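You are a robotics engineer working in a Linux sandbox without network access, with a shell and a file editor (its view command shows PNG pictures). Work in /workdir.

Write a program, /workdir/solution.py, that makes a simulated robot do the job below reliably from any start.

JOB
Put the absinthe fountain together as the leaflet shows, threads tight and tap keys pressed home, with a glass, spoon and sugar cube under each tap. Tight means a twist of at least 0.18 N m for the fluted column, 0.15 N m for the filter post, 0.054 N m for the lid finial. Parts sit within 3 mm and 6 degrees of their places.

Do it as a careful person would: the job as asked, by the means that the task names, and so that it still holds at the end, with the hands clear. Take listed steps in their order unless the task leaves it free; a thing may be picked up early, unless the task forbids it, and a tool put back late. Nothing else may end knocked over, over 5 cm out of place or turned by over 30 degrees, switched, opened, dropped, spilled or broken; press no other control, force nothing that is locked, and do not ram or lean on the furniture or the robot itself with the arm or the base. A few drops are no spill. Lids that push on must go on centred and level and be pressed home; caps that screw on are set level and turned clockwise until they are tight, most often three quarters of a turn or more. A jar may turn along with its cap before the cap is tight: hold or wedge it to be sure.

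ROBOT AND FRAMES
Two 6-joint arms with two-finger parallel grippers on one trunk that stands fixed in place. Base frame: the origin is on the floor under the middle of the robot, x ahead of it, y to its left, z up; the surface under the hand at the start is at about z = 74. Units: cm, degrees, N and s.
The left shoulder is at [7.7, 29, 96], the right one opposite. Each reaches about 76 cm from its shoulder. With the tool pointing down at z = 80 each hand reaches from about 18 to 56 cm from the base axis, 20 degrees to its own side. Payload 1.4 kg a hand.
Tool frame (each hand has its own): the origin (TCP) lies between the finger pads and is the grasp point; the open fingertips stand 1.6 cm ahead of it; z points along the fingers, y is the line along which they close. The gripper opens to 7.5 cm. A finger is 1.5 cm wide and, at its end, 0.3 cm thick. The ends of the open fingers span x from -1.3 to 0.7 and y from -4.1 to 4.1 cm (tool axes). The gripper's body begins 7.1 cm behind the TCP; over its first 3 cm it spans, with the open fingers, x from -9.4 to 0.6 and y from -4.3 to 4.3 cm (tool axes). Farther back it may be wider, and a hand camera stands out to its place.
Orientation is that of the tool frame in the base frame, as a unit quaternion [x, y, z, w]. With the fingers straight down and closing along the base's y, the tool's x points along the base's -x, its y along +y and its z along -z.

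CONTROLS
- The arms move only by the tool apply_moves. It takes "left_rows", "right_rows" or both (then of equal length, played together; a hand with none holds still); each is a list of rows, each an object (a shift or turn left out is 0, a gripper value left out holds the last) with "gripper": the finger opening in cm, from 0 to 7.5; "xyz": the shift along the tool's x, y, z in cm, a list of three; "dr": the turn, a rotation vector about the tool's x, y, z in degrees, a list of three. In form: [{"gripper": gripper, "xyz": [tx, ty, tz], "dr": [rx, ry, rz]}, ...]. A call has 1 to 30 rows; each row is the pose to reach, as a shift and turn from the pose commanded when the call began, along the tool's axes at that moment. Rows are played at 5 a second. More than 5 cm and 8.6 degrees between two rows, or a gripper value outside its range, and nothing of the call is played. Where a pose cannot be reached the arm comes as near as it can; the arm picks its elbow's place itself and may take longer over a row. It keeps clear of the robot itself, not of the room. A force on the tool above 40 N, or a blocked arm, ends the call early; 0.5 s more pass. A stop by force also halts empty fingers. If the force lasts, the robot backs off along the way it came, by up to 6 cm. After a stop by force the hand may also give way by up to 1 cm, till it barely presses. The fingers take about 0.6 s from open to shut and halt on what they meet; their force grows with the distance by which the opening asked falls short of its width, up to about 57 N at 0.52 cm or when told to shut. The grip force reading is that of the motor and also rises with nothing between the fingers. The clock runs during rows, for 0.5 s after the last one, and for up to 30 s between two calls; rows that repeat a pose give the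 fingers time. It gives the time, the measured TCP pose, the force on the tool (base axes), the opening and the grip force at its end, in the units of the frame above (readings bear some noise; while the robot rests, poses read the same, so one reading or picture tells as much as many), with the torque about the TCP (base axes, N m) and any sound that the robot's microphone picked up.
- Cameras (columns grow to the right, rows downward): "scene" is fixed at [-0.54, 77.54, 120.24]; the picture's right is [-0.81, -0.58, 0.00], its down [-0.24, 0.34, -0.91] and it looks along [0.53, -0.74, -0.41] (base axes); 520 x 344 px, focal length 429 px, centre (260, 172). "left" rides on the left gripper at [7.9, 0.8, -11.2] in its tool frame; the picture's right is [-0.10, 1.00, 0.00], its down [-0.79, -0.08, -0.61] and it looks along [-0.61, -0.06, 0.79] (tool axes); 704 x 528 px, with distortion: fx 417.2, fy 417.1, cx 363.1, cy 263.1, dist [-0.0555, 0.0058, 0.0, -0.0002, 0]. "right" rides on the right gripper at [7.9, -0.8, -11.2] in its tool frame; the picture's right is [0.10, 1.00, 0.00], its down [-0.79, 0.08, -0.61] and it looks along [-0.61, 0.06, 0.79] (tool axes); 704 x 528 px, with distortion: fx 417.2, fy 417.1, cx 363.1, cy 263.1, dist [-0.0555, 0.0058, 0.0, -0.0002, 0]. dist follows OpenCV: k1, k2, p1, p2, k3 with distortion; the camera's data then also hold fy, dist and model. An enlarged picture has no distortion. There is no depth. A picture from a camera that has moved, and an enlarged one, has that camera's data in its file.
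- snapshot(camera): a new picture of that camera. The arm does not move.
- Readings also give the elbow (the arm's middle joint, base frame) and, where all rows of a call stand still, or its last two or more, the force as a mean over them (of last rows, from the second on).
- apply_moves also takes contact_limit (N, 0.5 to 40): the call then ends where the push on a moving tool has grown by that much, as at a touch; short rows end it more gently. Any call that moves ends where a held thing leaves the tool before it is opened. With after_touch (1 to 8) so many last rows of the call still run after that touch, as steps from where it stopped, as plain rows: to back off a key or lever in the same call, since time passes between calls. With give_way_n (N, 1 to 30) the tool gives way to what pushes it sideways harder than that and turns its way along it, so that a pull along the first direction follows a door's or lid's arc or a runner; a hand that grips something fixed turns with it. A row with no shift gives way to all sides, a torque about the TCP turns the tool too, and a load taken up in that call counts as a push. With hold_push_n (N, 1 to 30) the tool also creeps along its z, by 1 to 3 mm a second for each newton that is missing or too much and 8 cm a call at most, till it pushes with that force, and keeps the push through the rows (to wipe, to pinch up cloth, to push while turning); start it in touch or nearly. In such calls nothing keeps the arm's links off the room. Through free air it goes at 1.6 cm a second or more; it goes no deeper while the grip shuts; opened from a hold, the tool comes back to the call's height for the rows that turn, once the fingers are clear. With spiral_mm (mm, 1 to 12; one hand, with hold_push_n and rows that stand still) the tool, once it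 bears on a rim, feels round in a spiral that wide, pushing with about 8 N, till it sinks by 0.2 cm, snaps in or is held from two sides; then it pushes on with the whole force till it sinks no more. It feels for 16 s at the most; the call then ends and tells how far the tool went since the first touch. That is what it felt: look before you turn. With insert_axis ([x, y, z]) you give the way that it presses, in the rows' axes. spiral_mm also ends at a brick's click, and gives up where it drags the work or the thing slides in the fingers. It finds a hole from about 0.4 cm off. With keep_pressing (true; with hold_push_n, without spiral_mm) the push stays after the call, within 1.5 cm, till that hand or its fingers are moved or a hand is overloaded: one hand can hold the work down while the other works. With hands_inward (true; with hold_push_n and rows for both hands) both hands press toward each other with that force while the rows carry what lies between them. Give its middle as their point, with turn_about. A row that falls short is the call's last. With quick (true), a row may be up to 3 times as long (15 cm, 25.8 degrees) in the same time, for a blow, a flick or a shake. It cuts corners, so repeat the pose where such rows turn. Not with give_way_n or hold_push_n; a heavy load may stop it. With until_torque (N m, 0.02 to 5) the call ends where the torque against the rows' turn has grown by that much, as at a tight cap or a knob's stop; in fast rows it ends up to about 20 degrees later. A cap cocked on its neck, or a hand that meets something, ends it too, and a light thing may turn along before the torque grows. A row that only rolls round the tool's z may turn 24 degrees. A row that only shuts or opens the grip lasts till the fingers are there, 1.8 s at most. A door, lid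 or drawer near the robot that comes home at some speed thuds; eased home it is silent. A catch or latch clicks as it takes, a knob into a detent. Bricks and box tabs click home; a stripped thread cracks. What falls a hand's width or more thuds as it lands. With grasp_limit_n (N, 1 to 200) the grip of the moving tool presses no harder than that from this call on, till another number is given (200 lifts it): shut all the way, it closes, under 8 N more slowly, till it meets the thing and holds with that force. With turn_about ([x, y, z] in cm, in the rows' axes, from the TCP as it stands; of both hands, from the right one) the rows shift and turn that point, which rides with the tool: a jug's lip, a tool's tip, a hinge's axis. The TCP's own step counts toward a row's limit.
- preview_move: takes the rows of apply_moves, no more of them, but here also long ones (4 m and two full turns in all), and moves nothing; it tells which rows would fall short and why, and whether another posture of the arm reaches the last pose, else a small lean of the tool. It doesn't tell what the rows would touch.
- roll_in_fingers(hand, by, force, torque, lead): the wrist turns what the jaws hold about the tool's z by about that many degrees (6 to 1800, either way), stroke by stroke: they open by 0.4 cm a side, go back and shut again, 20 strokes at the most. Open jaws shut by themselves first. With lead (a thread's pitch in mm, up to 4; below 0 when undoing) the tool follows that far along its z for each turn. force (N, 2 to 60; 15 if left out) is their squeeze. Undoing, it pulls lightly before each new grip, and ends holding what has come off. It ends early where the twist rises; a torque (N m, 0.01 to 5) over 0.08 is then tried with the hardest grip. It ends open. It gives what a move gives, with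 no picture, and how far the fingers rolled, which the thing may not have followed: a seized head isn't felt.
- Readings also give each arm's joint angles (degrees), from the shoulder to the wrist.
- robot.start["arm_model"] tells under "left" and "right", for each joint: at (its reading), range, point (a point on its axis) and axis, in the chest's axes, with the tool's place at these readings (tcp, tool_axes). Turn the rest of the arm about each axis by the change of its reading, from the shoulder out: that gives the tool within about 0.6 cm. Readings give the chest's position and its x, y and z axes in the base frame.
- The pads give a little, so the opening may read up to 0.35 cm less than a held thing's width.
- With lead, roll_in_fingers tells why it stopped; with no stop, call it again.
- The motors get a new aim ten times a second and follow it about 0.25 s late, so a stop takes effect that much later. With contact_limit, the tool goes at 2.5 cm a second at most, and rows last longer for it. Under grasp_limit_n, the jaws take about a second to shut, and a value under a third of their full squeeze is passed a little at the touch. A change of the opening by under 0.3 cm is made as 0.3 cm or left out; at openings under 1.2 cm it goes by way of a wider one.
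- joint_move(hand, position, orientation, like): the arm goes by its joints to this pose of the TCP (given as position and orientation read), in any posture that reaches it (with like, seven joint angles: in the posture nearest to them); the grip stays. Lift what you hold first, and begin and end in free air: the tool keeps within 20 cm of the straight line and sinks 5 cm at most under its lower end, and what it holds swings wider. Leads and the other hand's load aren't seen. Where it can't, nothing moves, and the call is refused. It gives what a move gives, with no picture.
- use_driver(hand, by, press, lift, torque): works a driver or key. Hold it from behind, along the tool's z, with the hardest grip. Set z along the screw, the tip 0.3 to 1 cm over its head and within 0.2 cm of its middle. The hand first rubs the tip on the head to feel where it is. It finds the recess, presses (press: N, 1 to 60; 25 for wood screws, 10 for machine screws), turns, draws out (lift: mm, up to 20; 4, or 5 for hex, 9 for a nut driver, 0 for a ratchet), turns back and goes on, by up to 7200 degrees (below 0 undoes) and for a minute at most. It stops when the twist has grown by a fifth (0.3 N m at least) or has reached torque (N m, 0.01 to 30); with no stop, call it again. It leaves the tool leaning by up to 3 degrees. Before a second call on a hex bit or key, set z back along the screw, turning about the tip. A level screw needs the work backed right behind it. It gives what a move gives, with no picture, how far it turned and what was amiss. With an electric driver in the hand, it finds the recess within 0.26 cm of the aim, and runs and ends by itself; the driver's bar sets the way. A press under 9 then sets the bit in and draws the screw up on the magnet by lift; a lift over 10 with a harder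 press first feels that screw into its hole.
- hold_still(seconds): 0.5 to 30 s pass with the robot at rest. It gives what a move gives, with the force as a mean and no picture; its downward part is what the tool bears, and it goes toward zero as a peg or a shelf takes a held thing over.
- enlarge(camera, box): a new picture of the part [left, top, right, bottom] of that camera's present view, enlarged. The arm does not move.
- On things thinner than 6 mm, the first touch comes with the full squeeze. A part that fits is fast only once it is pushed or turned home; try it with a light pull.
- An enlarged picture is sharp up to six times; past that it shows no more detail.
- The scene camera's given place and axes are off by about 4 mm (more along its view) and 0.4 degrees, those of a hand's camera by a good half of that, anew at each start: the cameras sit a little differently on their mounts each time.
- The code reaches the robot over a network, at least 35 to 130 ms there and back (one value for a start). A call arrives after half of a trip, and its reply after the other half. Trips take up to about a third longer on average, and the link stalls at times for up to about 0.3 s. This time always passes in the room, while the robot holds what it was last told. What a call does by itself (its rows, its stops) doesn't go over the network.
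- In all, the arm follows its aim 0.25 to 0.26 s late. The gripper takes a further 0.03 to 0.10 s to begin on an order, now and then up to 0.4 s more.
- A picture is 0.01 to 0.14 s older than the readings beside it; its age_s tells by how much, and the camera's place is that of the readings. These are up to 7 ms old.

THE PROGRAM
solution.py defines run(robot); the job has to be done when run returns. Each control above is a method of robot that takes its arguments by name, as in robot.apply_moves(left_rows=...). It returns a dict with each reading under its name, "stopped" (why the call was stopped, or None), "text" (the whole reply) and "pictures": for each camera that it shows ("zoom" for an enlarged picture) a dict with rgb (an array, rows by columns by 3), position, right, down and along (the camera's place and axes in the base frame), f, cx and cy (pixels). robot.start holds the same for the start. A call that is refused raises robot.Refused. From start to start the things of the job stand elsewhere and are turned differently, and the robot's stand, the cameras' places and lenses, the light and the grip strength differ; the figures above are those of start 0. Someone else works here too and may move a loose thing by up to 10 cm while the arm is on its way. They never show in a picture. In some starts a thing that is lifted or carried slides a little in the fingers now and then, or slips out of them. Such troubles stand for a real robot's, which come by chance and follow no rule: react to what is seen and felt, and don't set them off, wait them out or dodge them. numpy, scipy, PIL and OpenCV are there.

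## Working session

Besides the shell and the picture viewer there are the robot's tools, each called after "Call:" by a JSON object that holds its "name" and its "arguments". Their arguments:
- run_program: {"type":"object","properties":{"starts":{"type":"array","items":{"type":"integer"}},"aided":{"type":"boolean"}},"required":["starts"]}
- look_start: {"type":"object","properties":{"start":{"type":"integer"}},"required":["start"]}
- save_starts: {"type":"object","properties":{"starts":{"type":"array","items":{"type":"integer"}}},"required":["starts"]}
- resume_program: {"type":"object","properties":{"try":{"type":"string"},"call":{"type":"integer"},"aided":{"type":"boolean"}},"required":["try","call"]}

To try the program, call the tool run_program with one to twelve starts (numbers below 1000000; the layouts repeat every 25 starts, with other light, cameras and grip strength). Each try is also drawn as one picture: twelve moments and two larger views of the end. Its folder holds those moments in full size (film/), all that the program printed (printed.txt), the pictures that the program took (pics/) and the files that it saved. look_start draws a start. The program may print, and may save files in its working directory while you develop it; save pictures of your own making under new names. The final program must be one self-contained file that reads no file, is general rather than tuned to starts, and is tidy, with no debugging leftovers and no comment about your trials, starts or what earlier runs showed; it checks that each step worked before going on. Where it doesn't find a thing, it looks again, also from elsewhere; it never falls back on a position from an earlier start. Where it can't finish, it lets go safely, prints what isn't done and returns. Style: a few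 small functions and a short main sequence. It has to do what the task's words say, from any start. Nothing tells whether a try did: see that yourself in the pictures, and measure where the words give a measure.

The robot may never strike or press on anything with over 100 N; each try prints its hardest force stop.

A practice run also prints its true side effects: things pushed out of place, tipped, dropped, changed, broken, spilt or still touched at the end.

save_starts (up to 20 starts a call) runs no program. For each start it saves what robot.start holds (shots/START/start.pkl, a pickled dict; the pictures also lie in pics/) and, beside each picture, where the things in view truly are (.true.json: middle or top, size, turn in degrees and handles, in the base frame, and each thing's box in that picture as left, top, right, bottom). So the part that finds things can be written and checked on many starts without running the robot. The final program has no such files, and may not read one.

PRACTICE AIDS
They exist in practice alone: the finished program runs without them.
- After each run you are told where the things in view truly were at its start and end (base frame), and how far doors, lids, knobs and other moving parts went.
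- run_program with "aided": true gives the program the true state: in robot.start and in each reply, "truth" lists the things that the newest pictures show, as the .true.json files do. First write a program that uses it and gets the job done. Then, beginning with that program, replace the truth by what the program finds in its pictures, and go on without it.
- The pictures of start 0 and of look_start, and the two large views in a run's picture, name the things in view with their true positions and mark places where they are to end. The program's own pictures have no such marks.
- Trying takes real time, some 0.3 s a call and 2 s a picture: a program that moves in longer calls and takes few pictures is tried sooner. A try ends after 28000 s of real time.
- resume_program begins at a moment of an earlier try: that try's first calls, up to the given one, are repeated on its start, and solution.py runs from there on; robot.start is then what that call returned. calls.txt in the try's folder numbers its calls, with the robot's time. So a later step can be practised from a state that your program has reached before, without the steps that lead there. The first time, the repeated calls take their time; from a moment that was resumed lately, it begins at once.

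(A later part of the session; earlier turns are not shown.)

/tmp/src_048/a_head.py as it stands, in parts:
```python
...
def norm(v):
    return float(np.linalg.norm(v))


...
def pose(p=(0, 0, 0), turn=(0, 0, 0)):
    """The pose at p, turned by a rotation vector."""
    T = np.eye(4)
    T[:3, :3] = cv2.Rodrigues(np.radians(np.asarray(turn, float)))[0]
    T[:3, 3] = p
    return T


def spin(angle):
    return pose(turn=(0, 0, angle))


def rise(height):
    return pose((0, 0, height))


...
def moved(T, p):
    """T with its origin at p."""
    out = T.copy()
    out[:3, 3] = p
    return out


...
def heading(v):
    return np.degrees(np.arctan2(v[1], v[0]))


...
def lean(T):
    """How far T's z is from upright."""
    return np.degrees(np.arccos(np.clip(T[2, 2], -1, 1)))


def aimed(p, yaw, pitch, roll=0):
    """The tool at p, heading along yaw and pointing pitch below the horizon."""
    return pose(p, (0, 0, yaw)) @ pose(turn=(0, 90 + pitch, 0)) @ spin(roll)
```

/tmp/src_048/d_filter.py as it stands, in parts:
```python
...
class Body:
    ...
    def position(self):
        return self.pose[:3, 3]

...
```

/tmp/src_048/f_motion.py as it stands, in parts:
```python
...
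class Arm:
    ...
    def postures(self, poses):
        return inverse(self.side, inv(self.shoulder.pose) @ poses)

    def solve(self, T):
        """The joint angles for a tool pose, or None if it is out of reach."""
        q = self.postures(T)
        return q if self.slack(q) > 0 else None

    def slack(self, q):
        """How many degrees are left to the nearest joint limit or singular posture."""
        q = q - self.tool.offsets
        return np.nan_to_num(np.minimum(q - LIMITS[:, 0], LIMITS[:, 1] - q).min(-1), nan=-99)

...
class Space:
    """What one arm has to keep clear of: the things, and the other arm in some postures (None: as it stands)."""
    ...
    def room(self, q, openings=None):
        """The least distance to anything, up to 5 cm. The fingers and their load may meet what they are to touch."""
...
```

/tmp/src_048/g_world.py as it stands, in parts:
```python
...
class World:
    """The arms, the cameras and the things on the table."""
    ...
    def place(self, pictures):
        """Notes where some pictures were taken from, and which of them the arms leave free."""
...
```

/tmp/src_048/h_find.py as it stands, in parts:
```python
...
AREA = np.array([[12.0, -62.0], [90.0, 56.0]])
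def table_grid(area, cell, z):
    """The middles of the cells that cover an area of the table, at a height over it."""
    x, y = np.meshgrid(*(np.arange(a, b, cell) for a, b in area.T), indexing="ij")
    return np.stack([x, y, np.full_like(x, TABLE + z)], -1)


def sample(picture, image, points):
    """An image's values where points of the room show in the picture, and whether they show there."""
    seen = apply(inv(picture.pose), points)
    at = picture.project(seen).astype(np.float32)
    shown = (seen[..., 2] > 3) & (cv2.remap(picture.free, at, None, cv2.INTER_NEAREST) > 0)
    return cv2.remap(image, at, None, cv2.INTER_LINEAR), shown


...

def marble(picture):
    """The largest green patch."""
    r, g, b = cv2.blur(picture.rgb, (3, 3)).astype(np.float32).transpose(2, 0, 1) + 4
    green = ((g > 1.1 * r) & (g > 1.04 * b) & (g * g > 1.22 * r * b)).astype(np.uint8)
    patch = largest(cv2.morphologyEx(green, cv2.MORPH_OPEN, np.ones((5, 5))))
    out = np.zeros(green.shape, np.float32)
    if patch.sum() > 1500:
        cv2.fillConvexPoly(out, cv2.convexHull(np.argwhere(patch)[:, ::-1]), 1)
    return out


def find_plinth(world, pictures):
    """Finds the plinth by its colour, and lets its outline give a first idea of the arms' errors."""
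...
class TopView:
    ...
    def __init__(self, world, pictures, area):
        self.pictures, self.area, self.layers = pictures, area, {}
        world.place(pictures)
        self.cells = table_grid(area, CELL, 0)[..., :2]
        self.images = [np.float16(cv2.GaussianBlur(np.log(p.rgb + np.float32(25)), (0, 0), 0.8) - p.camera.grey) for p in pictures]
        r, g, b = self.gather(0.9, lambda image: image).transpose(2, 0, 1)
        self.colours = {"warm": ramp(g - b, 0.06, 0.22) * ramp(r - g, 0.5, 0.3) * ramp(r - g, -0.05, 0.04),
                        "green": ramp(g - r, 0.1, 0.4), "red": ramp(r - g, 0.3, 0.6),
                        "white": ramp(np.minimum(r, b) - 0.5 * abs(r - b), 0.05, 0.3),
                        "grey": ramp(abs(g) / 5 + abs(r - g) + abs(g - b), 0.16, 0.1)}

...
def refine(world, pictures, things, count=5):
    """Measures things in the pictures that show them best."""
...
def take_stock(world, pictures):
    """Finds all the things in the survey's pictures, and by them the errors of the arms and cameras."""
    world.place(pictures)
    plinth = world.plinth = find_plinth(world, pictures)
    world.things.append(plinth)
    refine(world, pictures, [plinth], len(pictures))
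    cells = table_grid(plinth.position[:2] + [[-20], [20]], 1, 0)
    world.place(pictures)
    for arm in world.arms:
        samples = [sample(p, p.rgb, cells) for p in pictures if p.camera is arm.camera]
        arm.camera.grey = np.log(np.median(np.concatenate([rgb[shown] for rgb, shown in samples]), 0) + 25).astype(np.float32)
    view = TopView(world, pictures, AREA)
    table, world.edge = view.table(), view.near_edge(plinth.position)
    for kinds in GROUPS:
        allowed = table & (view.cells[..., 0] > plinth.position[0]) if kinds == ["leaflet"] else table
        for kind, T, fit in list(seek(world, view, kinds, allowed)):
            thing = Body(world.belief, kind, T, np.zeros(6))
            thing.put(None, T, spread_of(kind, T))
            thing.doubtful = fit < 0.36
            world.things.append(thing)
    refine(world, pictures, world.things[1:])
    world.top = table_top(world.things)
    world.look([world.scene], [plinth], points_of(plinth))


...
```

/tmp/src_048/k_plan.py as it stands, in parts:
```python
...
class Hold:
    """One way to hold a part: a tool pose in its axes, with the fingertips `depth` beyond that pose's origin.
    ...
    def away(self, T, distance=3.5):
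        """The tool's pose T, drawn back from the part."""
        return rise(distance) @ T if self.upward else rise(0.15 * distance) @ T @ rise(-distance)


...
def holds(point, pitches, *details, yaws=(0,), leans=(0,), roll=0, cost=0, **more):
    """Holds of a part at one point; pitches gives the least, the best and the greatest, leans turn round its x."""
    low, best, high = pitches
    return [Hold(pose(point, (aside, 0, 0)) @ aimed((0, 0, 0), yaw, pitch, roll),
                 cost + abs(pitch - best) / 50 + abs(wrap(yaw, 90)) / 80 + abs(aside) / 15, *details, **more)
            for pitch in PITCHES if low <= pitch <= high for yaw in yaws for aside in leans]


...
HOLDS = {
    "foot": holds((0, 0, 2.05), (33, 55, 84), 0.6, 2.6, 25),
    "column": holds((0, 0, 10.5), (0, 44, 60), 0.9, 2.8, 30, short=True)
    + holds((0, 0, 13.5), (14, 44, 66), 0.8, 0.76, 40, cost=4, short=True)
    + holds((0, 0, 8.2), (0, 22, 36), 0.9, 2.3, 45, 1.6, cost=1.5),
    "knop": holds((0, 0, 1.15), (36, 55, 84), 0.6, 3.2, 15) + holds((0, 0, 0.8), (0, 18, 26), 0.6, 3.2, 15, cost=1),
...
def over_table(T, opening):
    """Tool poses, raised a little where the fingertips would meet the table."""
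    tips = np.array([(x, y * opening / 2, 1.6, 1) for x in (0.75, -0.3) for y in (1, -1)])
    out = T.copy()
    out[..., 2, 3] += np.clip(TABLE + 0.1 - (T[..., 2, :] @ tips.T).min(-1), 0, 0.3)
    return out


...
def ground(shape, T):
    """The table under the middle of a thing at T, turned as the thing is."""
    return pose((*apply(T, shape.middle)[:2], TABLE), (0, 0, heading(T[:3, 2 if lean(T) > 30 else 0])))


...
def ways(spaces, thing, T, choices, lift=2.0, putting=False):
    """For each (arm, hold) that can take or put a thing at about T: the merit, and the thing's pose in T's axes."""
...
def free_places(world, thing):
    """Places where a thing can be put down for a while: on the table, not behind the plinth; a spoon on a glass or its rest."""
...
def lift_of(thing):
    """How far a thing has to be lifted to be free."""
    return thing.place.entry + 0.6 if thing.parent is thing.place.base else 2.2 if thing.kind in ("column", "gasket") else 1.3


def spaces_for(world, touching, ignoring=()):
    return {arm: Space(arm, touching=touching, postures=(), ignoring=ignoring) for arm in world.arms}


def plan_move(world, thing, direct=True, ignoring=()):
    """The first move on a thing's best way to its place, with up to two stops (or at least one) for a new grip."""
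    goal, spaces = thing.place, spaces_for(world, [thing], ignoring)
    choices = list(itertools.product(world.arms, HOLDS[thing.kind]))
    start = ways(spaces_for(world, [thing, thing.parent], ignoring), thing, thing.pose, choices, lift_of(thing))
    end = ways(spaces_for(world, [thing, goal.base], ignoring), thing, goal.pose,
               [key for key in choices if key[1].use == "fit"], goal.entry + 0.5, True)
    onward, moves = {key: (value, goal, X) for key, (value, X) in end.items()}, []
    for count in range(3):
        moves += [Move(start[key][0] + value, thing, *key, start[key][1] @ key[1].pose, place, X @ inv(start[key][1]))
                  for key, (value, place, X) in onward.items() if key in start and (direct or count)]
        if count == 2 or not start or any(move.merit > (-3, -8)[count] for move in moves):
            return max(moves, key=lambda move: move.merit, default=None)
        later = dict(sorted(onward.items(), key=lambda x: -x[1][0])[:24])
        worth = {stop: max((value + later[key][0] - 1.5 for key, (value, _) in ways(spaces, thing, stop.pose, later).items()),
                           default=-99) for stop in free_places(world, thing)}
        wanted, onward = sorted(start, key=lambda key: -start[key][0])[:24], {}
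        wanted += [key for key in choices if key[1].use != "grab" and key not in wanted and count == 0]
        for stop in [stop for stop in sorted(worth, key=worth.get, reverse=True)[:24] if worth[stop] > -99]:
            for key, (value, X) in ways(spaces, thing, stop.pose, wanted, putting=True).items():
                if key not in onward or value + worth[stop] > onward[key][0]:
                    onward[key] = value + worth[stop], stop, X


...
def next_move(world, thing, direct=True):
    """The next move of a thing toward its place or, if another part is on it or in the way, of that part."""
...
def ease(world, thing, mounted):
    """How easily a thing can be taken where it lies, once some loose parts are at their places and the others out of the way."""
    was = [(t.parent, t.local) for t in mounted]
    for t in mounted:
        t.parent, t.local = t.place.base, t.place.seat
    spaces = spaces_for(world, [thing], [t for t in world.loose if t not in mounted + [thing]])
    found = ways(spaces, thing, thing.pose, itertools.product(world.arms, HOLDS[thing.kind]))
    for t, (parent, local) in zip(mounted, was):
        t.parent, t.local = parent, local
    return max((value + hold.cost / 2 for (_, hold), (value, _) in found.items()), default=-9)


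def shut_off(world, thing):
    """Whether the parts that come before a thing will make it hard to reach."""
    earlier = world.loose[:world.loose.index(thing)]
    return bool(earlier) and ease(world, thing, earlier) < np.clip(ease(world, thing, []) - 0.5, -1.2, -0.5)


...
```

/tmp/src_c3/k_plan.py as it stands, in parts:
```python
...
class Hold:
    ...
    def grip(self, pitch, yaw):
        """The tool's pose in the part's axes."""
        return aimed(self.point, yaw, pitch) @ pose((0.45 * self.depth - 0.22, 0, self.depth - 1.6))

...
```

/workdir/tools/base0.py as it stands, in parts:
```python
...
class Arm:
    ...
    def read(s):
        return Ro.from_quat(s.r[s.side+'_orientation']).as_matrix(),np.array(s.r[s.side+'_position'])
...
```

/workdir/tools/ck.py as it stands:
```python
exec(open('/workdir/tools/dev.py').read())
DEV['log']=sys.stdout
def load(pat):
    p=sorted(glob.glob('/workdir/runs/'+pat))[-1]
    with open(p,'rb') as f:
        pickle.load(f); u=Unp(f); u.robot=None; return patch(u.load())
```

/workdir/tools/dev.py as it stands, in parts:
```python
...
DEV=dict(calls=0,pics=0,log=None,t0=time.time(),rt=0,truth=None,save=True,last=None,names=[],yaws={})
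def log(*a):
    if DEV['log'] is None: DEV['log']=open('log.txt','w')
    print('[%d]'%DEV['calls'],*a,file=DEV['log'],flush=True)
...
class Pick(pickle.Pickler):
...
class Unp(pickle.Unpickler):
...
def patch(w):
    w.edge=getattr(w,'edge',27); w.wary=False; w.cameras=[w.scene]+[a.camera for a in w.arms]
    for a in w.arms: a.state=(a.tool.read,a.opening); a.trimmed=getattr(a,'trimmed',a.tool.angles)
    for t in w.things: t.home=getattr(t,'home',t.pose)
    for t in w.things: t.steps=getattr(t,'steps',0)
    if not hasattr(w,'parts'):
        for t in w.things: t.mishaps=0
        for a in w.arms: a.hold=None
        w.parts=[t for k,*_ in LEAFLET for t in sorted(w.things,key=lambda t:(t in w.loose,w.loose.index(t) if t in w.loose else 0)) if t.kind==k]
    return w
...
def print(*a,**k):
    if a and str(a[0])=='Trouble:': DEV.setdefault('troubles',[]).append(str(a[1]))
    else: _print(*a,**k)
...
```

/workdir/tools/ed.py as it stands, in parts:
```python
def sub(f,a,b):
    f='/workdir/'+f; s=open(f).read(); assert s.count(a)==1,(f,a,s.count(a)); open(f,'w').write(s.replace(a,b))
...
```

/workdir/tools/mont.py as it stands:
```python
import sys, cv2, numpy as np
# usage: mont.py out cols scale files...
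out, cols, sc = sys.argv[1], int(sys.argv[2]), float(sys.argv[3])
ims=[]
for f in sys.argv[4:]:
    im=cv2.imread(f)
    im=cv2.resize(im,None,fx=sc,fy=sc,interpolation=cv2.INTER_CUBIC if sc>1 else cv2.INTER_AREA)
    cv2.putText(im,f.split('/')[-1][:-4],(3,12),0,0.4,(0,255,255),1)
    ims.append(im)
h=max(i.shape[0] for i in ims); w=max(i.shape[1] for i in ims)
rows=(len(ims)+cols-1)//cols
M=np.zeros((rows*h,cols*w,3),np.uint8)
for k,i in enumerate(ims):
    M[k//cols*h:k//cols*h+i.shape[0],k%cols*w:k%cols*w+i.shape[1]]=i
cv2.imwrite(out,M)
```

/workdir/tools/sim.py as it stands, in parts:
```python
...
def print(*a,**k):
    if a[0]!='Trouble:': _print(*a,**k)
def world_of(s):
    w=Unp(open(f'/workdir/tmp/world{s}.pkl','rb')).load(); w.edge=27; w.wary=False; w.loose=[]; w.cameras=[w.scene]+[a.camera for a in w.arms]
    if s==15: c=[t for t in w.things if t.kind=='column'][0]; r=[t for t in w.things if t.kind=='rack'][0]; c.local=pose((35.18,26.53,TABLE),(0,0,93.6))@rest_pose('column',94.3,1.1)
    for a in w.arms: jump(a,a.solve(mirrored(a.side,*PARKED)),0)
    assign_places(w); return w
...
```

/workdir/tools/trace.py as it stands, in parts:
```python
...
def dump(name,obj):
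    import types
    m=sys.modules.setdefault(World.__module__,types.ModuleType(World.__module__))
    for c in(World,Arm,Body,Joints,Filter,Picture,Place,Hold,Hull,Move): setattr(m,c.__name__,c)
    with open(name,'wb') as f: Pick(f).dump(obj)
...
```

```bash
cd /workdir; export OMP_NUM_THREADS=1 OPENBLAS_NUM_THREADS=1; python3 - <<'E'
exec(open('tools/ed.py').read())
sub('src/h_find.py','''def marble(picture):
    """The largest green patch."""
    r, g, b = cv2.blur(picture.rgb, (3, 3)).astype(np.float32).transpose(2, 0, 1) + 4
    green = ((g > 1.1 * r) & (g > 1.04 * b) & (g * g > 1.22 * r * b)).astype(np.uint8)
''','''def balance(world, pictures, area):
    """Notes how the grey of the table looks to each hand's camera, from an area that is mostly bare."""
    world.place(pictures)
    for arm in world.arms:
        samples = [sample(p, p.rgb, table_grid(area, 1, 0)) for p in pictures if p.camera is arm.camera]
        arm.camera.grey = np.median(np.concatenate([rgb[shown] for rgb, shown in samples]), 0).astype(np.float32)


def marble(picture):
    """The largest green patch."""
    r, g, b = ((cv2.blur(picture.rgb, (3, 3)) + np.float32(4)) / (picture.camera.grey + 4)).transpose(2, 0, 1)
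    green = ((g > 1.09 * r) & (g > 1.05 * b) & (g * g > 1.22 * r * b)).astype(np.uint8)
''')
sub('src/h_find.py','''        self.images = [np.float16(cv2.GaussianBlur(np.log(p.rgb + np.float32(25)), (0, 0), 0.8) - p.camera.grey) for p in pictures]
''','''        self.images = [np.float16(cv2.GaussianBlur(np.log((p.rgb + np.float32(25)) / (p.camera.grey + 25)), (0, 0), 0.8))
                       for p in pictures]
''')
sub('src/h_find.py','''    world.place(pictures)
    plinth = world.plinth = find_plinth(world, pictures)
''','''    balance(world, pictures, AREA + [[20, 25], [-20, -20]])
    plinth = world.plinth = find_plinth(world, pictures)
''')
sub('src/h_find.py','''    cells = table_grid(plinth.position[:2] + [[-20], [20]], 1, 0)
    world.place(pictures)
    for arm in world.arms:
        samples = [sample(p, p.rgb, cells) for p in pictures if p.camera is arm.camera]
        arm.camera.grey = np.log(np.median(np.concatenate([rgb[shown] for rgb, shown in samples]), 0) + 25).astype(np.float32)
''','''    balance(world, pictures, plinth.position[:2] + [[-20], [20]])
''')
sub('tools/dev.py','''    for t in w.things: t.home''','''    for a in w.arms:
        if hasattr(a.camera,'grey') and a.camera.grey.max()<10: a.camera.grey=np.exp(a.camera.grey)-25
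    for t in w.things: t.home''')
E
cat > tmp/fp2.py <<'E'
import sys; A=sys.argv[1:]
exec(open('/workdir/tools/ck.py').read())
DEV['save']=False; DEV['log']=open('/dev/null','w')
m0=World.measure; F=[]
def m(w,p,t,*a,**k):
    f=m0(w,p,t,*a,**k); F.append((p.camera.kind,f.score,f.least)); return f
World.measure=m
for r in A:
    u=Unp(open(r,'rb')); u.robot=None; w,pics=u.load(); w.cameras=[]; F.clear()
    balance(w,pics,AREA+[[20,25],[-20,-20]])
    pl=w.plinth=find_plinth(w,pics); w.things.append(pl); G=F[:]; F.clear(); refine(w,pics,[pl],len(pics))
    print(r.split('/')[-2][4:],np.round(pl.position[:2],1),' '.join('%s %.2f/%.2f'%(c[0],np.min([s for k,s,l in G if k==c]),np.min([s for k,s,l in F if k==c])) for c in('left','right')),flush=True)
E
ls runs/*/first.pkl > tmp/firsts; (python3 tmp/fp2.py $(awk 'NR%2' tmp/firsts) > tmp/o1 2>&1 &); python3 tmp/fp2.py $(awk 'NR%2==0' tmp/firsts) > tmp/o2 2>&1; sleep 5; paste tmp/o1 tmp/o2
```

```text
start0 [53.2  8.3] l 0.73/0.62 r 0.83/0.60	start1 [ 60.2 -18.8] l 0.82/0.63 r 0.63/0.64
start3 [48.5 -3.4] l 0.79/0.61 r 0.83/0.56	start5 [42.2  1.1] l 0.68/0.64 r 0.82/0.64
start7 [43.9  7.6] l 0.55/0.56 r 0.82/0.65	start9 [54.   3.3] l 0.69/0.67 r 0.75/0.61
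start10 [46.5 -3. ] l 0.80/0.66 r 0.75/0.63	start11 [59.8 -3.9] l 0.84/0.68 r 0.83/0.62
start12 [48.7  6.5] l 0.54/0.67 r 0.77/0.59	start13 [ 56.  -14.1] l 0.83/0.68 r 0.61/0.49
start14 [41.7  7. ] l 0.61/0.64 r 0.82/0.63	start16 [43.4  4.5] l 0.61/0.68 r 0.80/0.63
start17 [43.2  2.1] l 0.60/0.64 r 0.78/0.58	start18 [49.5  2.1] l 0.55/0.64 r 0.80/0.56
start14 [41.8  7. ] l 0.62/0.63 r 0.83/0.61	start11 [59.8 -3.9] l 0.83/0.67 r 0.84/0.63
start12 [48.4  6.6] l 0.52/0.67 r 0.77/0.59	start13 [ 55.6 -14.5] l 0.82/0.67 r 0.59/0.49
start14 [41.8  7. ] l 0.63/0.64 r 0.83/0.62	start15 [42.6 -7.4] l 0.75/0.69 r 0.70/0.67
start19 [44.  -8.1] l 0.70/0.55 r 0.53/0.70	start4 [39.6 -3.5] l 0.65/0.46 r 0.60/0.66
start6 [39.4 -7.1] l 0.68/0.61 r 0.42/0.62	start14 [41.8  7. ] l 0.61/0.64 r 0.81/0.63
start15 [42.5 -7.3] l 0.76/0.69 r 0.67/0.67	start19 [43.8 -7.8] l 0.69/0.56 r 0.55/0.71
start25 [53.   8.2] l 0.76/0.63 r 0.83/0.62	start26 [ 60.6 -18.8] l 0.81/0.58 r 0.67/0.66
start27 [49.5  2.6] l 0.80/0.62 r 0.81/0.61	start28 [48.5 -3.3] l 0.77/0.60 r 0.81/0.65
start30 [43.8  1.4] l 0.66/0.64 r 0.83/0.69	start32 [43.7  7.6] l 0.57/0.64 r 0.84/0.59
start34 [53.9  3.3] l 0.82/0.67 r 0.78/0.56	start35 [46.3 -2.5] l 0.77/0.64 r 0.80/0.66
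start4 [39.6 -3.5] l 0.65/0.50 r 0.61/0.67	start50 [53.3  8.2] l 0.79/0.62 r 0.78/0.53
start51 [ 60.2 -18.9] l 0.79/0.54 r 0.72/0.63	start52 [49.5  2.5] l 0.77/0.67 r 0.80/0.53
start53 [48.7 -3.3] l 0.78/0.62 r 0.82/0.64	start55 [42.6  0.9] l 0.66/0.55 r 0.81/0.64
start56 [38.9 -7. ] l 0.67/0.61 r 0.42/0.70	start57 [43.9  7.6] l 0.59/0.66 r 0.82/0.61
start59 [54.   3.2] l 0.73/0.62 r 0.75/0.56	start60 [46.1 -2.7] l 0.80/0.64 r 0.79/0.73
start61 [59.8 -3.6] l 0.84/0.64 r 0.85/0.61	start62 [48.5  6.6] l 0.53/0.65 r 0.75/0.54
start63 [ 56.2 -13.6] l 0.77/0.56 r 0.72/0.55	start75 [53.3  8.1] l 0.74/0.58 r 0.65/0.51
start78 [48.6 -3.1] l 0.80/0.57 r 0.81/0.64	start79 [39.3 -3.5] l 0.83/0.65 r 0.60/0.62
start84 [53.8  3.1] l 0.80/0.61 r 0.70/0.58	start86 [59.7 -3.7] l 0.79/0.57 r 0.83/0.60
start88 [ 56.4 -13.7] l 0.81/0.58 r 0.75/0.56	start89 [41.7  7. ] l 0.64/0.67 r 0.82/0.56
start90 [42.3 -7.2] l 0.76/0.69 r 0.64/0.59	start91 [43.6  4.2] l 0.61/0.71 r 0.78/0.70
start92 [43.5  2.1] l 0.60/0.64 r 0.82/0.65	start93 [49.6  2.2] l 0.53/0.65 r 0.81/0.55
start94 [44.  -8.1] l 0.78/0.62 r 0.58/0.70	start20 [53.  -6.6] l 0.80/0.64 r 0.47/0.62
start21 [47.9 -3.5] l 0.81/0.66 r 0.81/0.61	start22 [54.5 -8. ] l 0.77/0.65 r 0.80/0.63
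start23 [57.4  6.4] l 0.77/0.67 r 0.78/0.60	start24 [49.9 -4.7] l 0.81/0.52 r 0.78/0.62
```

```bash
cd /workdir; export OMP_NUM_THREADS=1 OPENBLAS_NUM_THREADS=1; cat > tmp/mkw.py <<'E'
import sys; A=sys.argv[1:]
exec(open('/workdir/tools/ck.py').read())
DEV['save']=False; DEV['log']=open('/dev/null','w'); World.look=lambda *a:None
import types
for s in A:
    if s=='20':
        u=Unp(open('/workdir/runs/051_start20/first.pkl','rb')); u.robot=None; w,pics=u.load(); w.cameras=[]; _take_stock(w,pics)
    else: w=load('051_start%s/ck_stock*'%s)
    for t in w.things:
        if hasattr(t,'place'): del t.place
    w.loose=[]
    print(s,[(t.kind,np.round(t.position[:2],1).tolist(),round(lean(t.pose)),round(heading(t.pose[:3,0])))+('?',)*int(getattr(t,'doubtful',0)) for t in w.things if s=='20' or t.kind in('finial','key','leaflet','post')])
    with open('/workdir/tmp/world%s.pkl'%s,'wb') as f: Pick(f).dump(w)
E
python3 tmp/mkw.py 20 21 22 23 24; (python3 tools/sim.py 23 > tmp/o1 2>&1 &) ; cat > tmp/t1.py <<'E'
import sys; sys.argv=sys.argv[:1]
exec(open('/workdir/tools/sim.py').read())
w=world_of(20); f=[t for t in w.things if t.kind=='finial'][0]
print(f.centre,[norm((f.centre-a.shoulder.position)[:2]) for a in w.arms])
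for ign in ((),[t for t in w.things if t.kind=='leaflet'],[t for t in w.things if t.kind=='plinth'],[t for t in w.things if t is not f]):
    r=ways(spaces_for(w,[f],ign),f,f.pose,itertools.product(w.arms,HOLDS['finial']),1.3)
    print(len(ign),len(r),sorted([(round(v[0],2),k[0].name,k[1].use,round(np.degrees(np.arcsin(-k[1].pose[2,2]))),round(heading(k[1].pose[:3,2]))) for k,v in r.items()])[-5:])
G=ground(f.shape,f.pose)
for arm in w.arms:
  sp=Space(arm,touching=[f],postures=())
  for pitch in (33,36,38,40,42,44,46,48,51,55):
    o=[]
    for yaw in range(-75,76,15):
        h=Hold(aimed(1.2*UP,yaw,pitch),0,0.5,2.4,8,use='grab'); T=over_table(moved(np.eye(4),G[:3,3])@h.pose,h.opening)
        q=arm.postures(np.array([T,h.away(T),rise(1.3)@T])); s=arm.slack(q).min()
        o.append('%4.0f/%4.1f'%(max(s,-9),sp.room(q[0],[h.opening]) if s>-9 else 0))
    print(arm.name[0],pitch,' '.join(o))
E
python3 tmp/t1.py; cat tmp/o1
```

```text
20 [('plinth', [52.9, -6.6], 0, 88), ('leaflet', [73.2, -23.6], 0, -1), ('rack', [36.2, 21.6], 1, -86), ('spoon', [36.8, -37.0], 0, -99), ('spoon', [42.1, -37.9], 1, -99), ('rest', [39.4, -37.2], 0, -99, '?'), ('gasket', [42.5, -14.2], 0, 0), ('stand', [42.5, -14.2], 0, 0), ('knop', [42.7, 5.9], 1, 0), ('crosspiece', [34.1, -10.2], 0, 84), ('post', [32.7, -0.3], 88, -32), ('bowl', [64.1, 16.6], 0, 0), ('saucer', [50.0, -31.2], 1, 0), ('saucer', [65.1, -19.2], 0, 0), ('sugar', [65.3, -39.3], 1, 42), ('sugar', [37.8, -23.8], 1, -12), ('glass', [62.0, -32.2], 0, 0), ('glass', [50.8, -42.8], 0, 0), ('key', [37.0, 5.2], 109, -85), ('key', [42.9, -7.5], 109, -149, '?'), ('finial', [66.9, -2.8], 98, -13, '?'), ('foot', [45.1, 13.7], 0, 0), ('lid', [50.7, 24.6], 0, 0), ('column', [35.7, 28.7], 0, -84)]
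21 [('leaflet', [70.1, -19.5], 0, -1), ('post', [53.3, 15.7], 89, -123), ('finial', [55.3, -40.4], 103, 37), ('key', [68.6, 9.6], 103, -66), ('key', [36.6, -16.4], 104, 180)]
22 [('leaflet', [75.5, -26.6], 0, -2), ('post', [29.5, 11.2], 89, 19), ('finial', [68.9, -38.3], 103, -178), ('key', [61.7, 19.7], 103, -18), ('key', [41.8, -3.3], 104, -20)]
23 [('leaflet', [70.4, -17.2], 2, 0), ('post', [43.8, 16.3], 89, -61), ('finial', [56.8, -35.7], 103, 96), ('key', [41.5, 36.6], 104, -39), ('key', [29.7, 11.7], 104, 52)]
24 [('leaflet', [69.1, -13.2], 0, -1), ('post', [25.2, 29.4], 89, 134), ('finial', [41.0, -16.0], 102, -119), ('key', [59.6, 3.0], 103, 56), ('key', [61.5, 31.6], 103, 65)]Traceback (most recent call last):
  File "/workdir/tmp/t1.py", line 4, in <module>
    print(f.centre,[norm((f.centre-a.shoulder.position)[:2]) for a in w.arms])
    ~~~~~^^^^^^^^^^^^^^^^^^^^^^^^^^^^^^^^^^^^^^^^^^^^^^^^^^^^^^^^^^^^^^^^^^^^^
  File "<string>", line 46, in print
ValueError: The truth value of an array with more than one element is ambiguous. Use a.any() or a.all()
```

```bash
cd /workdir; export OMP_NUM_THREADS=1 OPENBLAS_NUM_THREADS=1; sed -i "s/if a\[0\]!='Trouble:'/if str(a[0])!='Trouble:'/" tools/sim.py; python3 tmp/t1.py; cat tmp/o1; grep -n "leaflet" -A6 src/b_shapes.py | head -30
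```

```text
[66.52 -4.33 74.81] [69.32120652886803, 65.95025132953484]
0 5 [(np.float64(-2.32), 'right', 'grab', 46, 150), (np.float64(-2.26), 'right', 'grab', 44, 150), (np.float64(-1.81), 'right', 'grab', 48, 135), (np.float64(-1.78), 'right', 'grab', 44, 135), (np.float64(-1.4), 'right', 'grab', 46, 135)]
1 5 [(np.float64(-2.32), 'right', 'grab', 46, 150), (np.float64(-2.26), 'right', 'grab', 44, 150), (np.float64(-1.81), 'right', 'grab', 48, 135), (np.float64(-1.78), 'right', 'grab', 44, 135), (np.float64(-1.4), 'right', 'grab', 46, 135)]
1 29 [(np.float64(-1.22), 'right', 'grab', 40, 120), (np.float64(-1.2), 'right', 'grab', 44, 135), (np.float64(-1.16), 'right', 'grab', 44, 120), (np.float64(-1.11), 'right', 'grab', 42, 135), (np.float64(-1.1), 'right', 'grab', 42, 120)]
23 29 [(np.float64(-1.22), 'right', 'grab', 40, 120), (np.float64(-1.2), 'right', 'grab', 44, 135), (np.float64(-1.16), 'right', 'grab', 44, 120), (np.float64(-1.11), 'right', 'grab', 42, 135), (np.float64(-1.1), 'right', 'grab', 42, 120)]
l 33   -9/ 0.0   -2/-0.9   17/-0.9   22/-0.9   18/-0.9   -0/-0.9   -9/ 0.0   -9/ 0.0   -9/ 0.0   -9/ 0.0   -9/ 0.0
l 36   -9/ 0.0   -9/ 0.0   10/-0.3   15/-0.2   11/-0.3   -9/ 0.0   -9/ 0.0   -9/ 0.0   -9/ 0.0   -9/ 0.0   -9/ 0.0
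l 38   -9/ 0.0   -9/ 0.0    3/-0.4   10/-0.2    4/-0.2   -9/ 0.0   -9/ 0.0   -9/ 0.0   -9/ 0.0   -9/ 0.0   -9/ 0.0
l 40   -9/ 0.0   -9/ 0.0   -8/-0.3    3/-0.3   -7/-0.3   -9/ 0.0   -9/ 0.0   -9/ 0.0   -9/ 0.0   -9/ 0.0   -9/ 0.0
l 42   -9/ 0.0   -9/ 0.0   -9/ 0.0   -9/ 0.0   -9/ 0.0   -9/ 0.0   -9/ 0.0   -9/ 0.0   -9/ 0.0   -9/ 0.0   -9/ 0.0
l 44   -9/ 0.0   -9/ 0.0   -9/ 0.0   -9/ 0.0   -9/ 0.0   -9/ 0.0   -9/ 0.0   -9/ 0.0   -9/ 0.0   -9/ 0.0   -9/ 0.0
l 46   -9/ 0.0   -9/ 0.0   -9/ 0.0   -9/ 0.0   -9/ 0.0   -9/ 0.0   -9/ 0.0   -9/ 0.0   -9/ 0.0   -9/ 0.0   -9/ 0.0
l 48   -9/ 0.0   -9/ 0.0   -9/ 0.0   -9/ 0.0   -9/ 0.0   -9/ 0.0   -9/ 0.0   -9/ 0.0   -9/ 0.0   -9/ 0.0   -9/ 0.0
l 51   -9/ 0.0   -9/ 0.0   -9/ 0.0   -9/ 0.0   -9/ 0.0   -9/ 0.0   -9/ 0.0   -9/ 0.0   -9/ 0.0   -9/ 0.0   -9/ 0.0
l 55   -9/ 0.0   -9/ 0.0   -9/ 0.0   -9/ 0.0   -9/ 0.0   -9/ 0.0   -9/ 0.0   -9/ 0.0   -9/ 0.0   -9/ 0.0   -9/ 0.0
r 33   -9/ 0.0   -9/ 0.0   -9/ 0.0   -9/ 0.0   18/-0.9   33/-0.9   39/-0.9   40/-0.9   34/-0.9   20/-0.9   -9/ 0.0
r 36   -9/ 0.0   -9/ 0.0   -9/ 0.0   -9/ 0.0   12/-0.3   29/-0.4   35/-0.3   36/-0.3   30/-0.3   14/-0.2   -9/ 0.0
r 38   -9/ 0.0   -9/ 0.0   -9/ 0.0   -9/ 0.0    7/-0.2   25/-0.2   32/-0.2   32/-0.2   26/-0.3    9/-0.3   -9/ 0.0
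r 40   -9/ 0.0   -9/ 0.0   -9/ 0.0   -9/ 0.0   -0/-0.3   21/-0.3   28/-0.4   29/-0.4   22/-0.3    3/-0.4   -9/ 0.0
r 42   -9/ 0.0   -9/ 0.0   -9/ 0.0   -9/ 0.0   -9/ 0.0   17/-0.1   24/-0.2   25/ 0.1   18/ 0.1   -6/ 0.1   -9/ 0.0
r 44   -9/ 0.0   -9/ 0.0   -9/ 0.0   -9/ 0.0   -9/ 0.0   11/-0.2   20/-0.2   20/ 0.7   12/ 0.7   -9/ 0.0   -9/ 0.0
r 46   -9/ 0.0   -9/ 0.0   -9/ 0.0   -9/ 0.0   -9/ 0.0    4/-0.3   14/-0.1   14/ 1.2    5/ 1.2   -9/ 0.0   -9/ 0.0
r 48   -9/ 0.0   -9/ 0.0   -9/ 0.0   -9/ 0.0   -9/ 0.0   -9/ 0.0    7/-0.1    7/ 1.5   -6/ 1.5   -9/ 0.0   -9/ 0.0
r 51   -9/ 0.0   -9/ 0.0   -9/ 0.0   -9/ 0.0   -9/ 0.0   -9/ 0.0   -9/ 0.0   -9/ 0.0   -9/ 0.0   -9/ 0.0   -9/ 0.0
r 55   -9/ 0.0   -9/ 0.0   -9/ 0.0   -9/ 0.0   -9/ 0.0   -9/ 0.0   -9/ 0.0   -9/ 0.0   -9/ 0.0   -9/ 0.0   -9/ 0.0
215:    "leaflet": Shape(Hull([(x, y, z) for x, z in ((0, 0), (14.85, 25.7), (15.3, 25.5), (15.3, 0)) for y in (-21, 21)], 1), step=1.2),
216-}
```

```bash
cd /workdir; export OMP_NUM_THREADS=1 OPENBLAS_NUM_THREADS=1; cat tmp/o1; cat > tmp/t2.py <<'E'
import sys; sys.argv=sys.argv[:1]
exec(open('/workdir/tools/sim.py').read())
w=world_of(20); f=[t for t in w.things if t.kind=='finial'][0]; L=f.local.copy(); G=ground(f.shape,f.pose)
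for dx in (-1,-.5,0,.5,1,2):
  o=[]
  for dy in (-1,0,1):
   for yaw in (0,5,10):
    f.local=pose((dx,dy,0))@G@spin(yaw)@inv(G)@L
    r=ways(spaces_for(w,[f]),f,f.pose,itertools.product(w.arms,HOLDS['finial']),1.3); o.append('%2d/%4.1f'%(len(r),max([v[0] for v in r.values()],default=-9)))
  print(dx,' '.join(o))
f.local=L; m=plan_move(w,f,False); print(m and (m.merit,m.place.pose[:3,3]))
print(shut_off(w,f),ease(w,f,[]),ease(w,f,w.loose[:w.loose.index(f)]))
E
python3 tmp/t2.py; grep -c . runs/048_start20/calls.txt; awk '$2>100 && $2<260' runs/048_start20/calls.txt | awk '{printf "%s:%d:%s ",$1,$2,substr($4,1,1)}'
```

```text
23 OK 61s post:l22/-3> fini:r-25/-4> key:lG/-4> spoo:r66/-2>
-1 15/-1.1 17/-1.1 17/-1.1 15/-1.1 14/-1.2 15/-1.1 12/-1.2 12/-1.3 12/-1.4
-0.5 14/-1.2 12/-1.1 13/-1.1  5/-1.3 11/-1.3  8/-1.2  7/-1.4  4/-1.5  6/-1.7
0  8/-1.3  8/-1.2  6/-1.2  5/-1.4  7/-1.5  6/-1.3  4/-1.6  2/-1.7  6/-1.8
0.5  6/-1.5  6/-1.3  5/-1.4  3/-1.6  5/-1.8  5/-1.5  2/-1.9  2/-2.2  3/-2.0
1  6/-1.7  5/-1.5  4/-1.6  2/-2.0  3/-2.0  3/-1.9  1/-2.3  1/-2.5  3/-2.2
2  2/-2.3  2/-2.3  2/-2.3  2/-3.0  1/-2.6  1/-2.7  0/-9.0  0/-9.0  0/-9.0
None
True -0.36796612009033214 -9
600
49:109:e 50:114:a 51:118:a 52:118:e 53:123:a 54:123:e 55:127:a 56:127:e 57:131:a 58:135:a 59:141:a 60:141:e 61:144:a 62:144:e 63:148:a 64:153:a 65:153:e 66:158:a 67:162:a 68:162:e 69:166:a 70:170:a 71:170:e 72:174:a 73:174:e 74:186:e 75:187:e 76:187:e 77:190:e 78:190:e 79:190:e 80:193:e 81:193:e 82:193:e 83:196:e 84:196:e 85:197:e 86:207:a 87:207:e 88:209:a 89:209:e 90:210:a 91:211:a 92:213:a 93:214:a 94:215:a 95:215:e 96:220:a 97:220:e 98:220:e 99:220:e 100:221:a 101:222:a 102:223:a 103:224:a 104:225:a 105:225:e 106:225:e 107:227:a 108:230:a 109:230:a 110:232:a 111:234:a 112:234:e 113:234:e 114:236:a 115:238:a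 116:243:a 117:243:e 118:243:e 119:244:a 120:244:e 121:245:a 122:247:a 123:248:a 124:250:a 125:250:e 126:255:a 127:255:e 128:255:e 129:255:e 130:256:a 131:257:a 132:258:a 133:259:a 
```

```bash
cd /workdir; export OMP_NUM_THREADS=1 OPENBLAS_NUM_THREADS=1; cat > tmp/t3.py <<'E'
import sys; sys.argv=sys.argv[:1]
exec(open('/workdir/tools/sim.py').read())
w=world_of(20); f=[t for t in w.things if t.kind=='finial'][0]
_ways=ways; N=[]
def ways(*a,**k):
    r=_ways(*a,**k); N.append((len(r),k.get('putting',len(a)>5),len(list(a[3])))); return r
m=plan_move(w,f,False); print(m, [(k,len(list(g))) for k,g in itertools.groupby(N)][:40])
print(len(free_places(w,f)), f.place.pose[:3,3], f.place.base.kind, f.place.base.position)
E
python3 tmp/t3.py
```

```text
None [((5, False, 508), 1), ((6, True, 28), 1), ((0, False, 6), 102), ((0, False, 0), 102)]
102 [50.65 24.63 77.44] lid [50.66 24.63 74.04]
```

```bash
cd /workdir; export OMP_NUM_THREADS=1 OPENBLAS_NUM_THREADS=1; python3 - <<'E'
exec(open('tools/ed.py').read())
sub('src/k_plan.py','''def plan_move(world, thing, direct=True, ignoring=()):
    """The first move on a thing's best way to its place, with up to two stops (or at least one) for a new grip."""
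    goal, spaces = thing.place, spaces_for(world, [thing], ignoring)
    choices = list(itertools.product(world.arms, HOLDS[thing.kind]))
    start = ways(spaces_for(world, [thing, thing.parent], ignoring), thing, thing.pose, choices, lift_of(thing))
    end = ways(spaces_for(world, [thing, goal.base], ignoring), thing, goal.pose,
               [key for key in choices if key[1].use == "fit"], goal.entry + 0.5, True)
''','''def parts_before(world, thing):
    """The loose parts that are to be mounted before a thing."""
    return [t for t in world.parts[:world.parts.index(thing)] if t in world.loose]


@contextlib.contextmanager
def as_if_mounted(parts):
    was = [(t.parent, t.local) for t in parts]
    for t in parts:
        t.parent, t.local = t.place.base, t.place.seat
    try:
        yield
    finally:
        for t, (parent, local) in zip(parts, was):
            t.parent, t.local = parent, local


def plan_move(world, thing, direct=True, ignoring=()):
    """The first move on a thing's best way to its place, with up to two stops (or at least one) for a new grip."""
    goal, spaces = thing.place, spaces_for(world, [thing], ignoring)
    choices = list(itertools.product(world.arms, HOLDS[thing.kind]))
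    start = ways(spaces_for(world, [thing, thing.parent], ignoring), thing, thing.pose, choices, lift_of(thing))
    with as_if_mounted([] if direct else parts_before(world, thing)):
        spaces_then = spaces_for(world, [thing], ignoring)
        end = ways(spaces_for(world, [thing, goal.base], ignoring), thing, goal.pose,
                   [key for key in choices if key[1].use == "fit"], goal.entry + 0.5, True)
''')
sub('src/k_plan.py','''        worth = {stop: max((value + later[key][0] - 1.5 for key, (value, _) in ways(spaces, thing, stop.pose, later).items()),
''','''        worth = {stop: max((value + later[key][0] - 1.5 for key, (value, _) in ways(spaces_then, thing, stop.pose, later).items()),
''')
sub('src/k_plan.py','''    was = [(t.parent, t.local) for t in mounted]
    for t in mounted:
        t.parent, t.local = t.place.base, t.place.seat
    spaces = spaces_for(world, [thing], [t for t in world.loose if t not in mounted + [thing]])
    found = ways(spaces, thing, thing.pose, itertools.product(world.arms, HOLDS[thing.kind]))
    for t, (parent, local) in zip(mounted, was):
        t.parent, t.local = parent, local
''','''    with as_if_mounted(mounted):
        spaces = spaces_for(world, [thing], [t for t in world.loose if t not in mounted + [thing]])
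        found = ways(spaces, thing, thing.pose, itertools.product(world.arms, HOLDS[thing.kind]))
''')
sub('src/k_plan.py','''    earlier = world.loose[:world.loose.index(thing)]
''','''    earlier = parts_before(world, thing)
''')
E
(python3 tools/sim.py 20 21 22 > tmp/o1 2>&1 &); cat > tmp/t4.py <<'E'
import sys; sys.argv=sys.argv[:1]
exec(open('/workdir/tools/sim.py').read())
w=world_of(23)
for p in w.parts:
    if p.kind not in SETTING: p.put(p.place.base,p.place.seat,np.zeros(6)); w.loose.remove(p)
gl=[t for t in w.parts if t.kind=='glass']; sa=[t for t in w.parts if t.kind=='saucer']
print([t.position for t in gl+sa],[t.place.pose[:3,3] for t in sa])
gl[0].local=pose((48,24,TABLE)); sa[0].local=pose((38,-6,TABLE))
arm=w.arms[0]; goal=sa[0].place
sp=Space(arm,touching=[sa[0],w.plinth],postures=())
for pitch in (33,36,38,40,42,44,46,48,51,55,60):
    h=holds((0,0,1.6),(pitch,pitch,pitch),0.6,5.8,15,1.4)[0]; o=[]
    for yaw in range(-80,30,8):
        T=moved(np.eye(4),goal.pose[:3,3])@spin(yaw)@h.pose; q=arm.solve(T)
        o.append('%4.1f'%min(sp.room(arm.solve(X),[6.7]) for X in(T,h.away(T),rise(1)@T)) if all(arm.solve(X) is not None for X in(T,h.away(T),rise(1)@T)) else '  - ')
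    print(pitch,' '.join(o))
m=next_move(w,sa[0]); T=m.place.pose@m.pose@m.grip; print(m.thing.kind,m.arm.name,m.merit,T[:3,3],heading(T[:3,2]),np.degrees(np.arcsin(-T[2,2])))
E
python3 tmp/t4.py
```

```text
[array([ 56.4 , -17.07,  74.  ]), array([ 59.26, -28.35,  73.91]), array([ 44.  , -22.19,  73.95]), array([ 43.53, -32.15,  73.97])] [array([56.97, 16.67, 75.1 ]), array([57.26, -3.33, 75.1 ])]
33 -0.2 -0.5 -0.3 -0.4 -0.5 -0.4 -0.4 -0.4 -0.3 -0.3 -0.3 -0.2 -0.2 -0.6
36 -0.3 -0.4 -0.3 -0.3 -0.4 -0.3 -0.3 -0.4 -0.3 -0.4 -0.4 -0.3 -0.6 -0.5
38 -0.3 -0.3 -0.3 -0.4 -0.4 -0.3 -0.4 -0.4 -0.3 -0.3 -0.4 -0.3 -0.6 -0.5
40 -0.3 -0.3 -0.4 -0.4 -0.4 -0.4 -0.4 -0.4 -0.3 -0.3 -0.3 -0.7 -0.7 -0.6
42 -0.2 -0.3 -0.4 -0.3 -0.4 -0.4 -0.3 -0.5 -0.3 -0.4 -0.4 -0.4 -0.7 -0.6
44 -0.3 -0.3 -0.3 -0.4 -0.4 -0.4 -0.3 -0.4 -0.4 -0.5 -0.4 -0.3 -0.7 -0.7
46 -0.4 -0.4 -0.4 -0.4 -0.4 -0.4 -0.3 -0.4 -0.4 -0.4 -0.5 -0.5 -0.7 -0.6
48 -0.4 -0.3 -0.4 -0.5 -0.4 -0.5 -0.4 -0.4 -0.7 -0.4 -0.7 -0.7 -0.7 -0.6
51 -0.3 -0.5 -0.4 -0.5 -0.4 -0.5 -0.6 -0.4 -0.4 -0.7 -0.6 -0.6 -0.7 -0.6
55 -0.4 -0.5 -0.4 -0.4 -0.3 -0.4 -0.4 -0.4 -0.6 -0.7 -0.7 -0.6 -0.7 -0.6
60 -0.5 -0.7 -0.6 -0.6 -0.7 -0.7 -0.7 -0.4 -0.6 -0.7 -0.7 -0.7 -0.7 -0.6
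saucer right -2.480419726270339 [56.11 16.23 77.42] 26.804600025437978 33.99999999999999
```

```bash
cd /workdir; export OMP_NUM_THREADS=1 OPENBLAS_NUM_THREADS=1; cat >> tmp/t4.py <<'E'
for name,g in(('glass there',pose((48,24,TABLE))),('away',pose((40,45,TABLE)))):
  gl[0].local=g; sp=Space(arm,touching=[sa[0],w.plinth],postures=()); print(name)
  for pitch in (26,29,31,33,36):
    h=Hold(aimed((0,0,1.6),0,pitch),0,0.6,5.8,15,1.4); o=[]
    for yaw in range(-80,30,8):
        T=moved(np.eye(4),goal.pose[:3,3])@spin(yaw)@h.pose; q=arm.solve(T)
        o.append('%4.1f'%min(sp.room(arm.solve(X),[6.7]) for X in(T,h.away(T),rise(1)@T)) if all(arm.solve(X) is not None for X in(T,h.away(T),rise(1)@T)) else '  - ')
    print(pitch,' '.join(o))
print(len(SHAPES['glass'].cloud),np.ptp(SHAPES['glass'].cloud,axis=0))
E
python3 tmp/t4.py | tail -13; cat tmp/o1; sed -n 1,200p src/d_filter.py | grep -n "class Body" -A62
```

```text
glass there
26 -1.5 -1.5 -1.5 -1.5 -1.5 -1.5 -1.5 -1.5 -1.5 -1.5 -1.5 -1.5 -1.5 -1.5
29 -0.7 -0.7 -0.7 -0.7 -0.7 -0.7 -0.7 -0.7 -0.7 -0.7 -0.7 -0.7 -0.7 -0.7
31 -0.3 -0.4 -0.4 -0.4 -0.4 -0.4 -0.3 -0.4 -0.4 -0.3 -0.4 -0.3 -0.1 -0.7
33 -0.2 -0.5 -0.3 -0.4 -0.5 -0.4 -0.4 -0.4 -0.3 -0.3 -0.3 -0.2 -0.2 -0.6
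36 -0.3 -0.4 -0.3 -0.3 -0.4 -0.3 -0.3 -0.4 -0.3 -0.4 -0.4 -0.3 -0.6 -0.5
away
26 -1.5 -1.5 -1.5 -1.5 -1.5 -1.5 -1.5 -1.5 -1.5 -1.5 -1.5 -1.5 -1.5 -1.5
29 -0.7 -0.7 -0.7 -0.7 -0.7 -0.7 -0.7 -0.7 -0.7 -0.7 -0.7 -0.7 -0.7 -0.7
31 -0.1 -0.1 -0.1 -0.1 -0.1 -0.1 -0.1 -0.1 -0.1 -0.1 -0.1 -0.1 -0.1 -0.7
33  0.5  0.5  0.5  0.5  0.5  0.5  0.5  0.5  0.5  0.5  0.5  0.5 -0.2 -0.6
36  0.5  0.5  0.4  0.4  0.3  0.3  0.2  0.2  0.1  0.1  0.1  0.0 -0.6 -0.5
792 [ 6.05  6.03 10.43]
54:class Body:
55-    """A part or a camera, at a pose relative to what carries it."""
56-
57-    def __init__(self, belief, kind, local, spread, parent=None):
58-        self.belief, self.kind, self.shape = belief, kind, SHAPES.get(kind)
59-        self.local, self.parent, self.steps, self.mishaps = local, parent, 0, 0
60-        belief.add(self, spread)
61-
62-    @property
63-    def pose(self):
64-        return self.local if self.parent is None else self.parent.pose @ self.local
65-
66-    @property
67-    def position(self):
68-        return self.pose[:3, 3]
69-
70-    @property
71-    def centre(self):
72-        return apply(self.pose, self.shape.middle)
73-
74-    def jacobian(self):
75-        return adjoint(self.pose)
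76-
77-    def correct(self, step):
78-        self.local = self.local @ twist(step)
79-
80-    def doubt(self, spread, pivot=None):
81-        """The covariance of its twist for turns round a pivot (None: its middle) and shifts, given in its parent's axes."""
82-        A = adjoint(pose(self.shape.middle if pivot is None else apply(inv(self.local), pivot)) @ moved(inv(self.local), 0))
83-        if self.shape.round:
84-            A[2] = 0
85-        return A @ np.diag(np.square(spread)) @ A.T
86-
87-    def put(self, parent, local, spread):
88-        """From now on it rides on parent, about there."""
89-        self.parent, self.local = parent, local
90-        self.belief.reset(self.slots, self.doubt(spread))
91-
92-    def loosen(self, spread, pivot=None):
93-        self.belief.cov[np.ix_(self.slots, self.slots)] += self.doubt(spread, pivot)
94-
95-    def hand_over(self, parent):
96-        """From now on it rides on parent, where it is believed to be."""
97-        self.local, H = self.belief.relative(self, parent)
98-        self.parent, F = parent, np.eye(len(self.belief.cov))
99-        F[self.slots] = H
100-        self.belief.cov = F @ self.belief.cov @ F.T
101-
102-
103-class Joints:
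104-    """An arm's true posture, and so its tool's pose: the readings plus fixed offsets, sag and play."""
105-
106-    OFFSETS = np.array([0.6, 0.5, 0.5, 3.5, 3.5, 3.5])
107-    PLAY = np.array([0.06, 0.04, 0.04, 0.07, 0.1, 0.1])
108-    SAG = np.array([0, 0.045, 0.035, 0.28, 0.6, 0.5])
109-    BACKLASH = np.array([0.1, 0, 0, 0, 0, 0])
110-
111-    def __init__(self, belief, side, shoulder):
112-        self.belief, self.side, self.parent = belief, side, shoulder
113-        self.offsets, self.play, self.lag, self.read = np.zeros(6), np.zeros(6), np.zeros(6), HOME_ANGLES
114-        belief.add(self, np.r_[self.OFFSETS, self.PLAY])
115-
116-    def sense(self, read, torques=0):
```

```bash
cd /workdir; cat > tools/picsof.py <<'E'
# picsof.py RUN from to : picture files of the calls in that range (self-contained runs), with camera places
import json,glob,sys,numpy as np
P='/workdir/runs/%s/'%sys.argv[1]; a,b=map(int,sys.argv[2:4])
calls=[l.split() for l in open(P+'calls.txt')]
pc=[int(c[0]) for c in calls if c[3] in('enlarge','snapshot')]
fs=sorted([f for f in glob.glob(P+'pics/*.png') if '/000_' not in f],key=lambda f:int(f.split('/')[-1].split('_')[0]))
for f,c in zip(fs,pc):
    if a<=c<=b:
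        d=json.load(open(f[:-3]+'json')); print(f); print(c,f.split('/')[-1],np.round(d['position'],1),np.round(d['along'],2),file=sys.stderr)
E
python3 tools/mont.py tmp/m.png 4 0.5 $(python3 tools/picsof.py 048_start23 1534 1560); cat tmp/o1
```

```text
20 OK 58s fini:rG/-4> post:l22/-3> key:rG/-4>1534 1605_zoom.png [ 42.6 -12.5  79.6] [0.85 0.52 0.02]
1535 1606_zoom.png [46.  35.6 84.2] [ 0.24 -0.97  0.04]
1541 1612_zoom.png [27.   9.5 80.2] [0.95 0.13 0.29]
1542 1613_zoom.png [ 47.5 -23.5  84.7] [0.17 0.99 0.  ]
1543 1614_zoom.png [ 19.6 -78.2 125. ] [ 0.31  0.82 -0.47]
1544 1615_zoom.png [27.   9.5 80.2] [0.95 0.13 0.29]
1545 1616_zoom.png [ 47.5 -23.5  84.7] [0.17 0.99 0.  ]
1551 1622_zoom.png [ 35.6 -23.5 104.3] [ 0.14  0.87 -0.47]
1554 1625_zoom.png [ 29.5   3.2 109.5] [ 0.58  0.28 -0.76]
1556 1627_zoom.png [  1.5  11.3 110.2] [ 0.89 -0.05 -0.45]
1558 1629_zoom.png [ 47.3  29.4 109.4] [-0.16 -0.63 -0.76]
1560 1631_zoom.png [ 22.8  32.6 111.1] [ 0.56 -0.58 -0.6 ]
```

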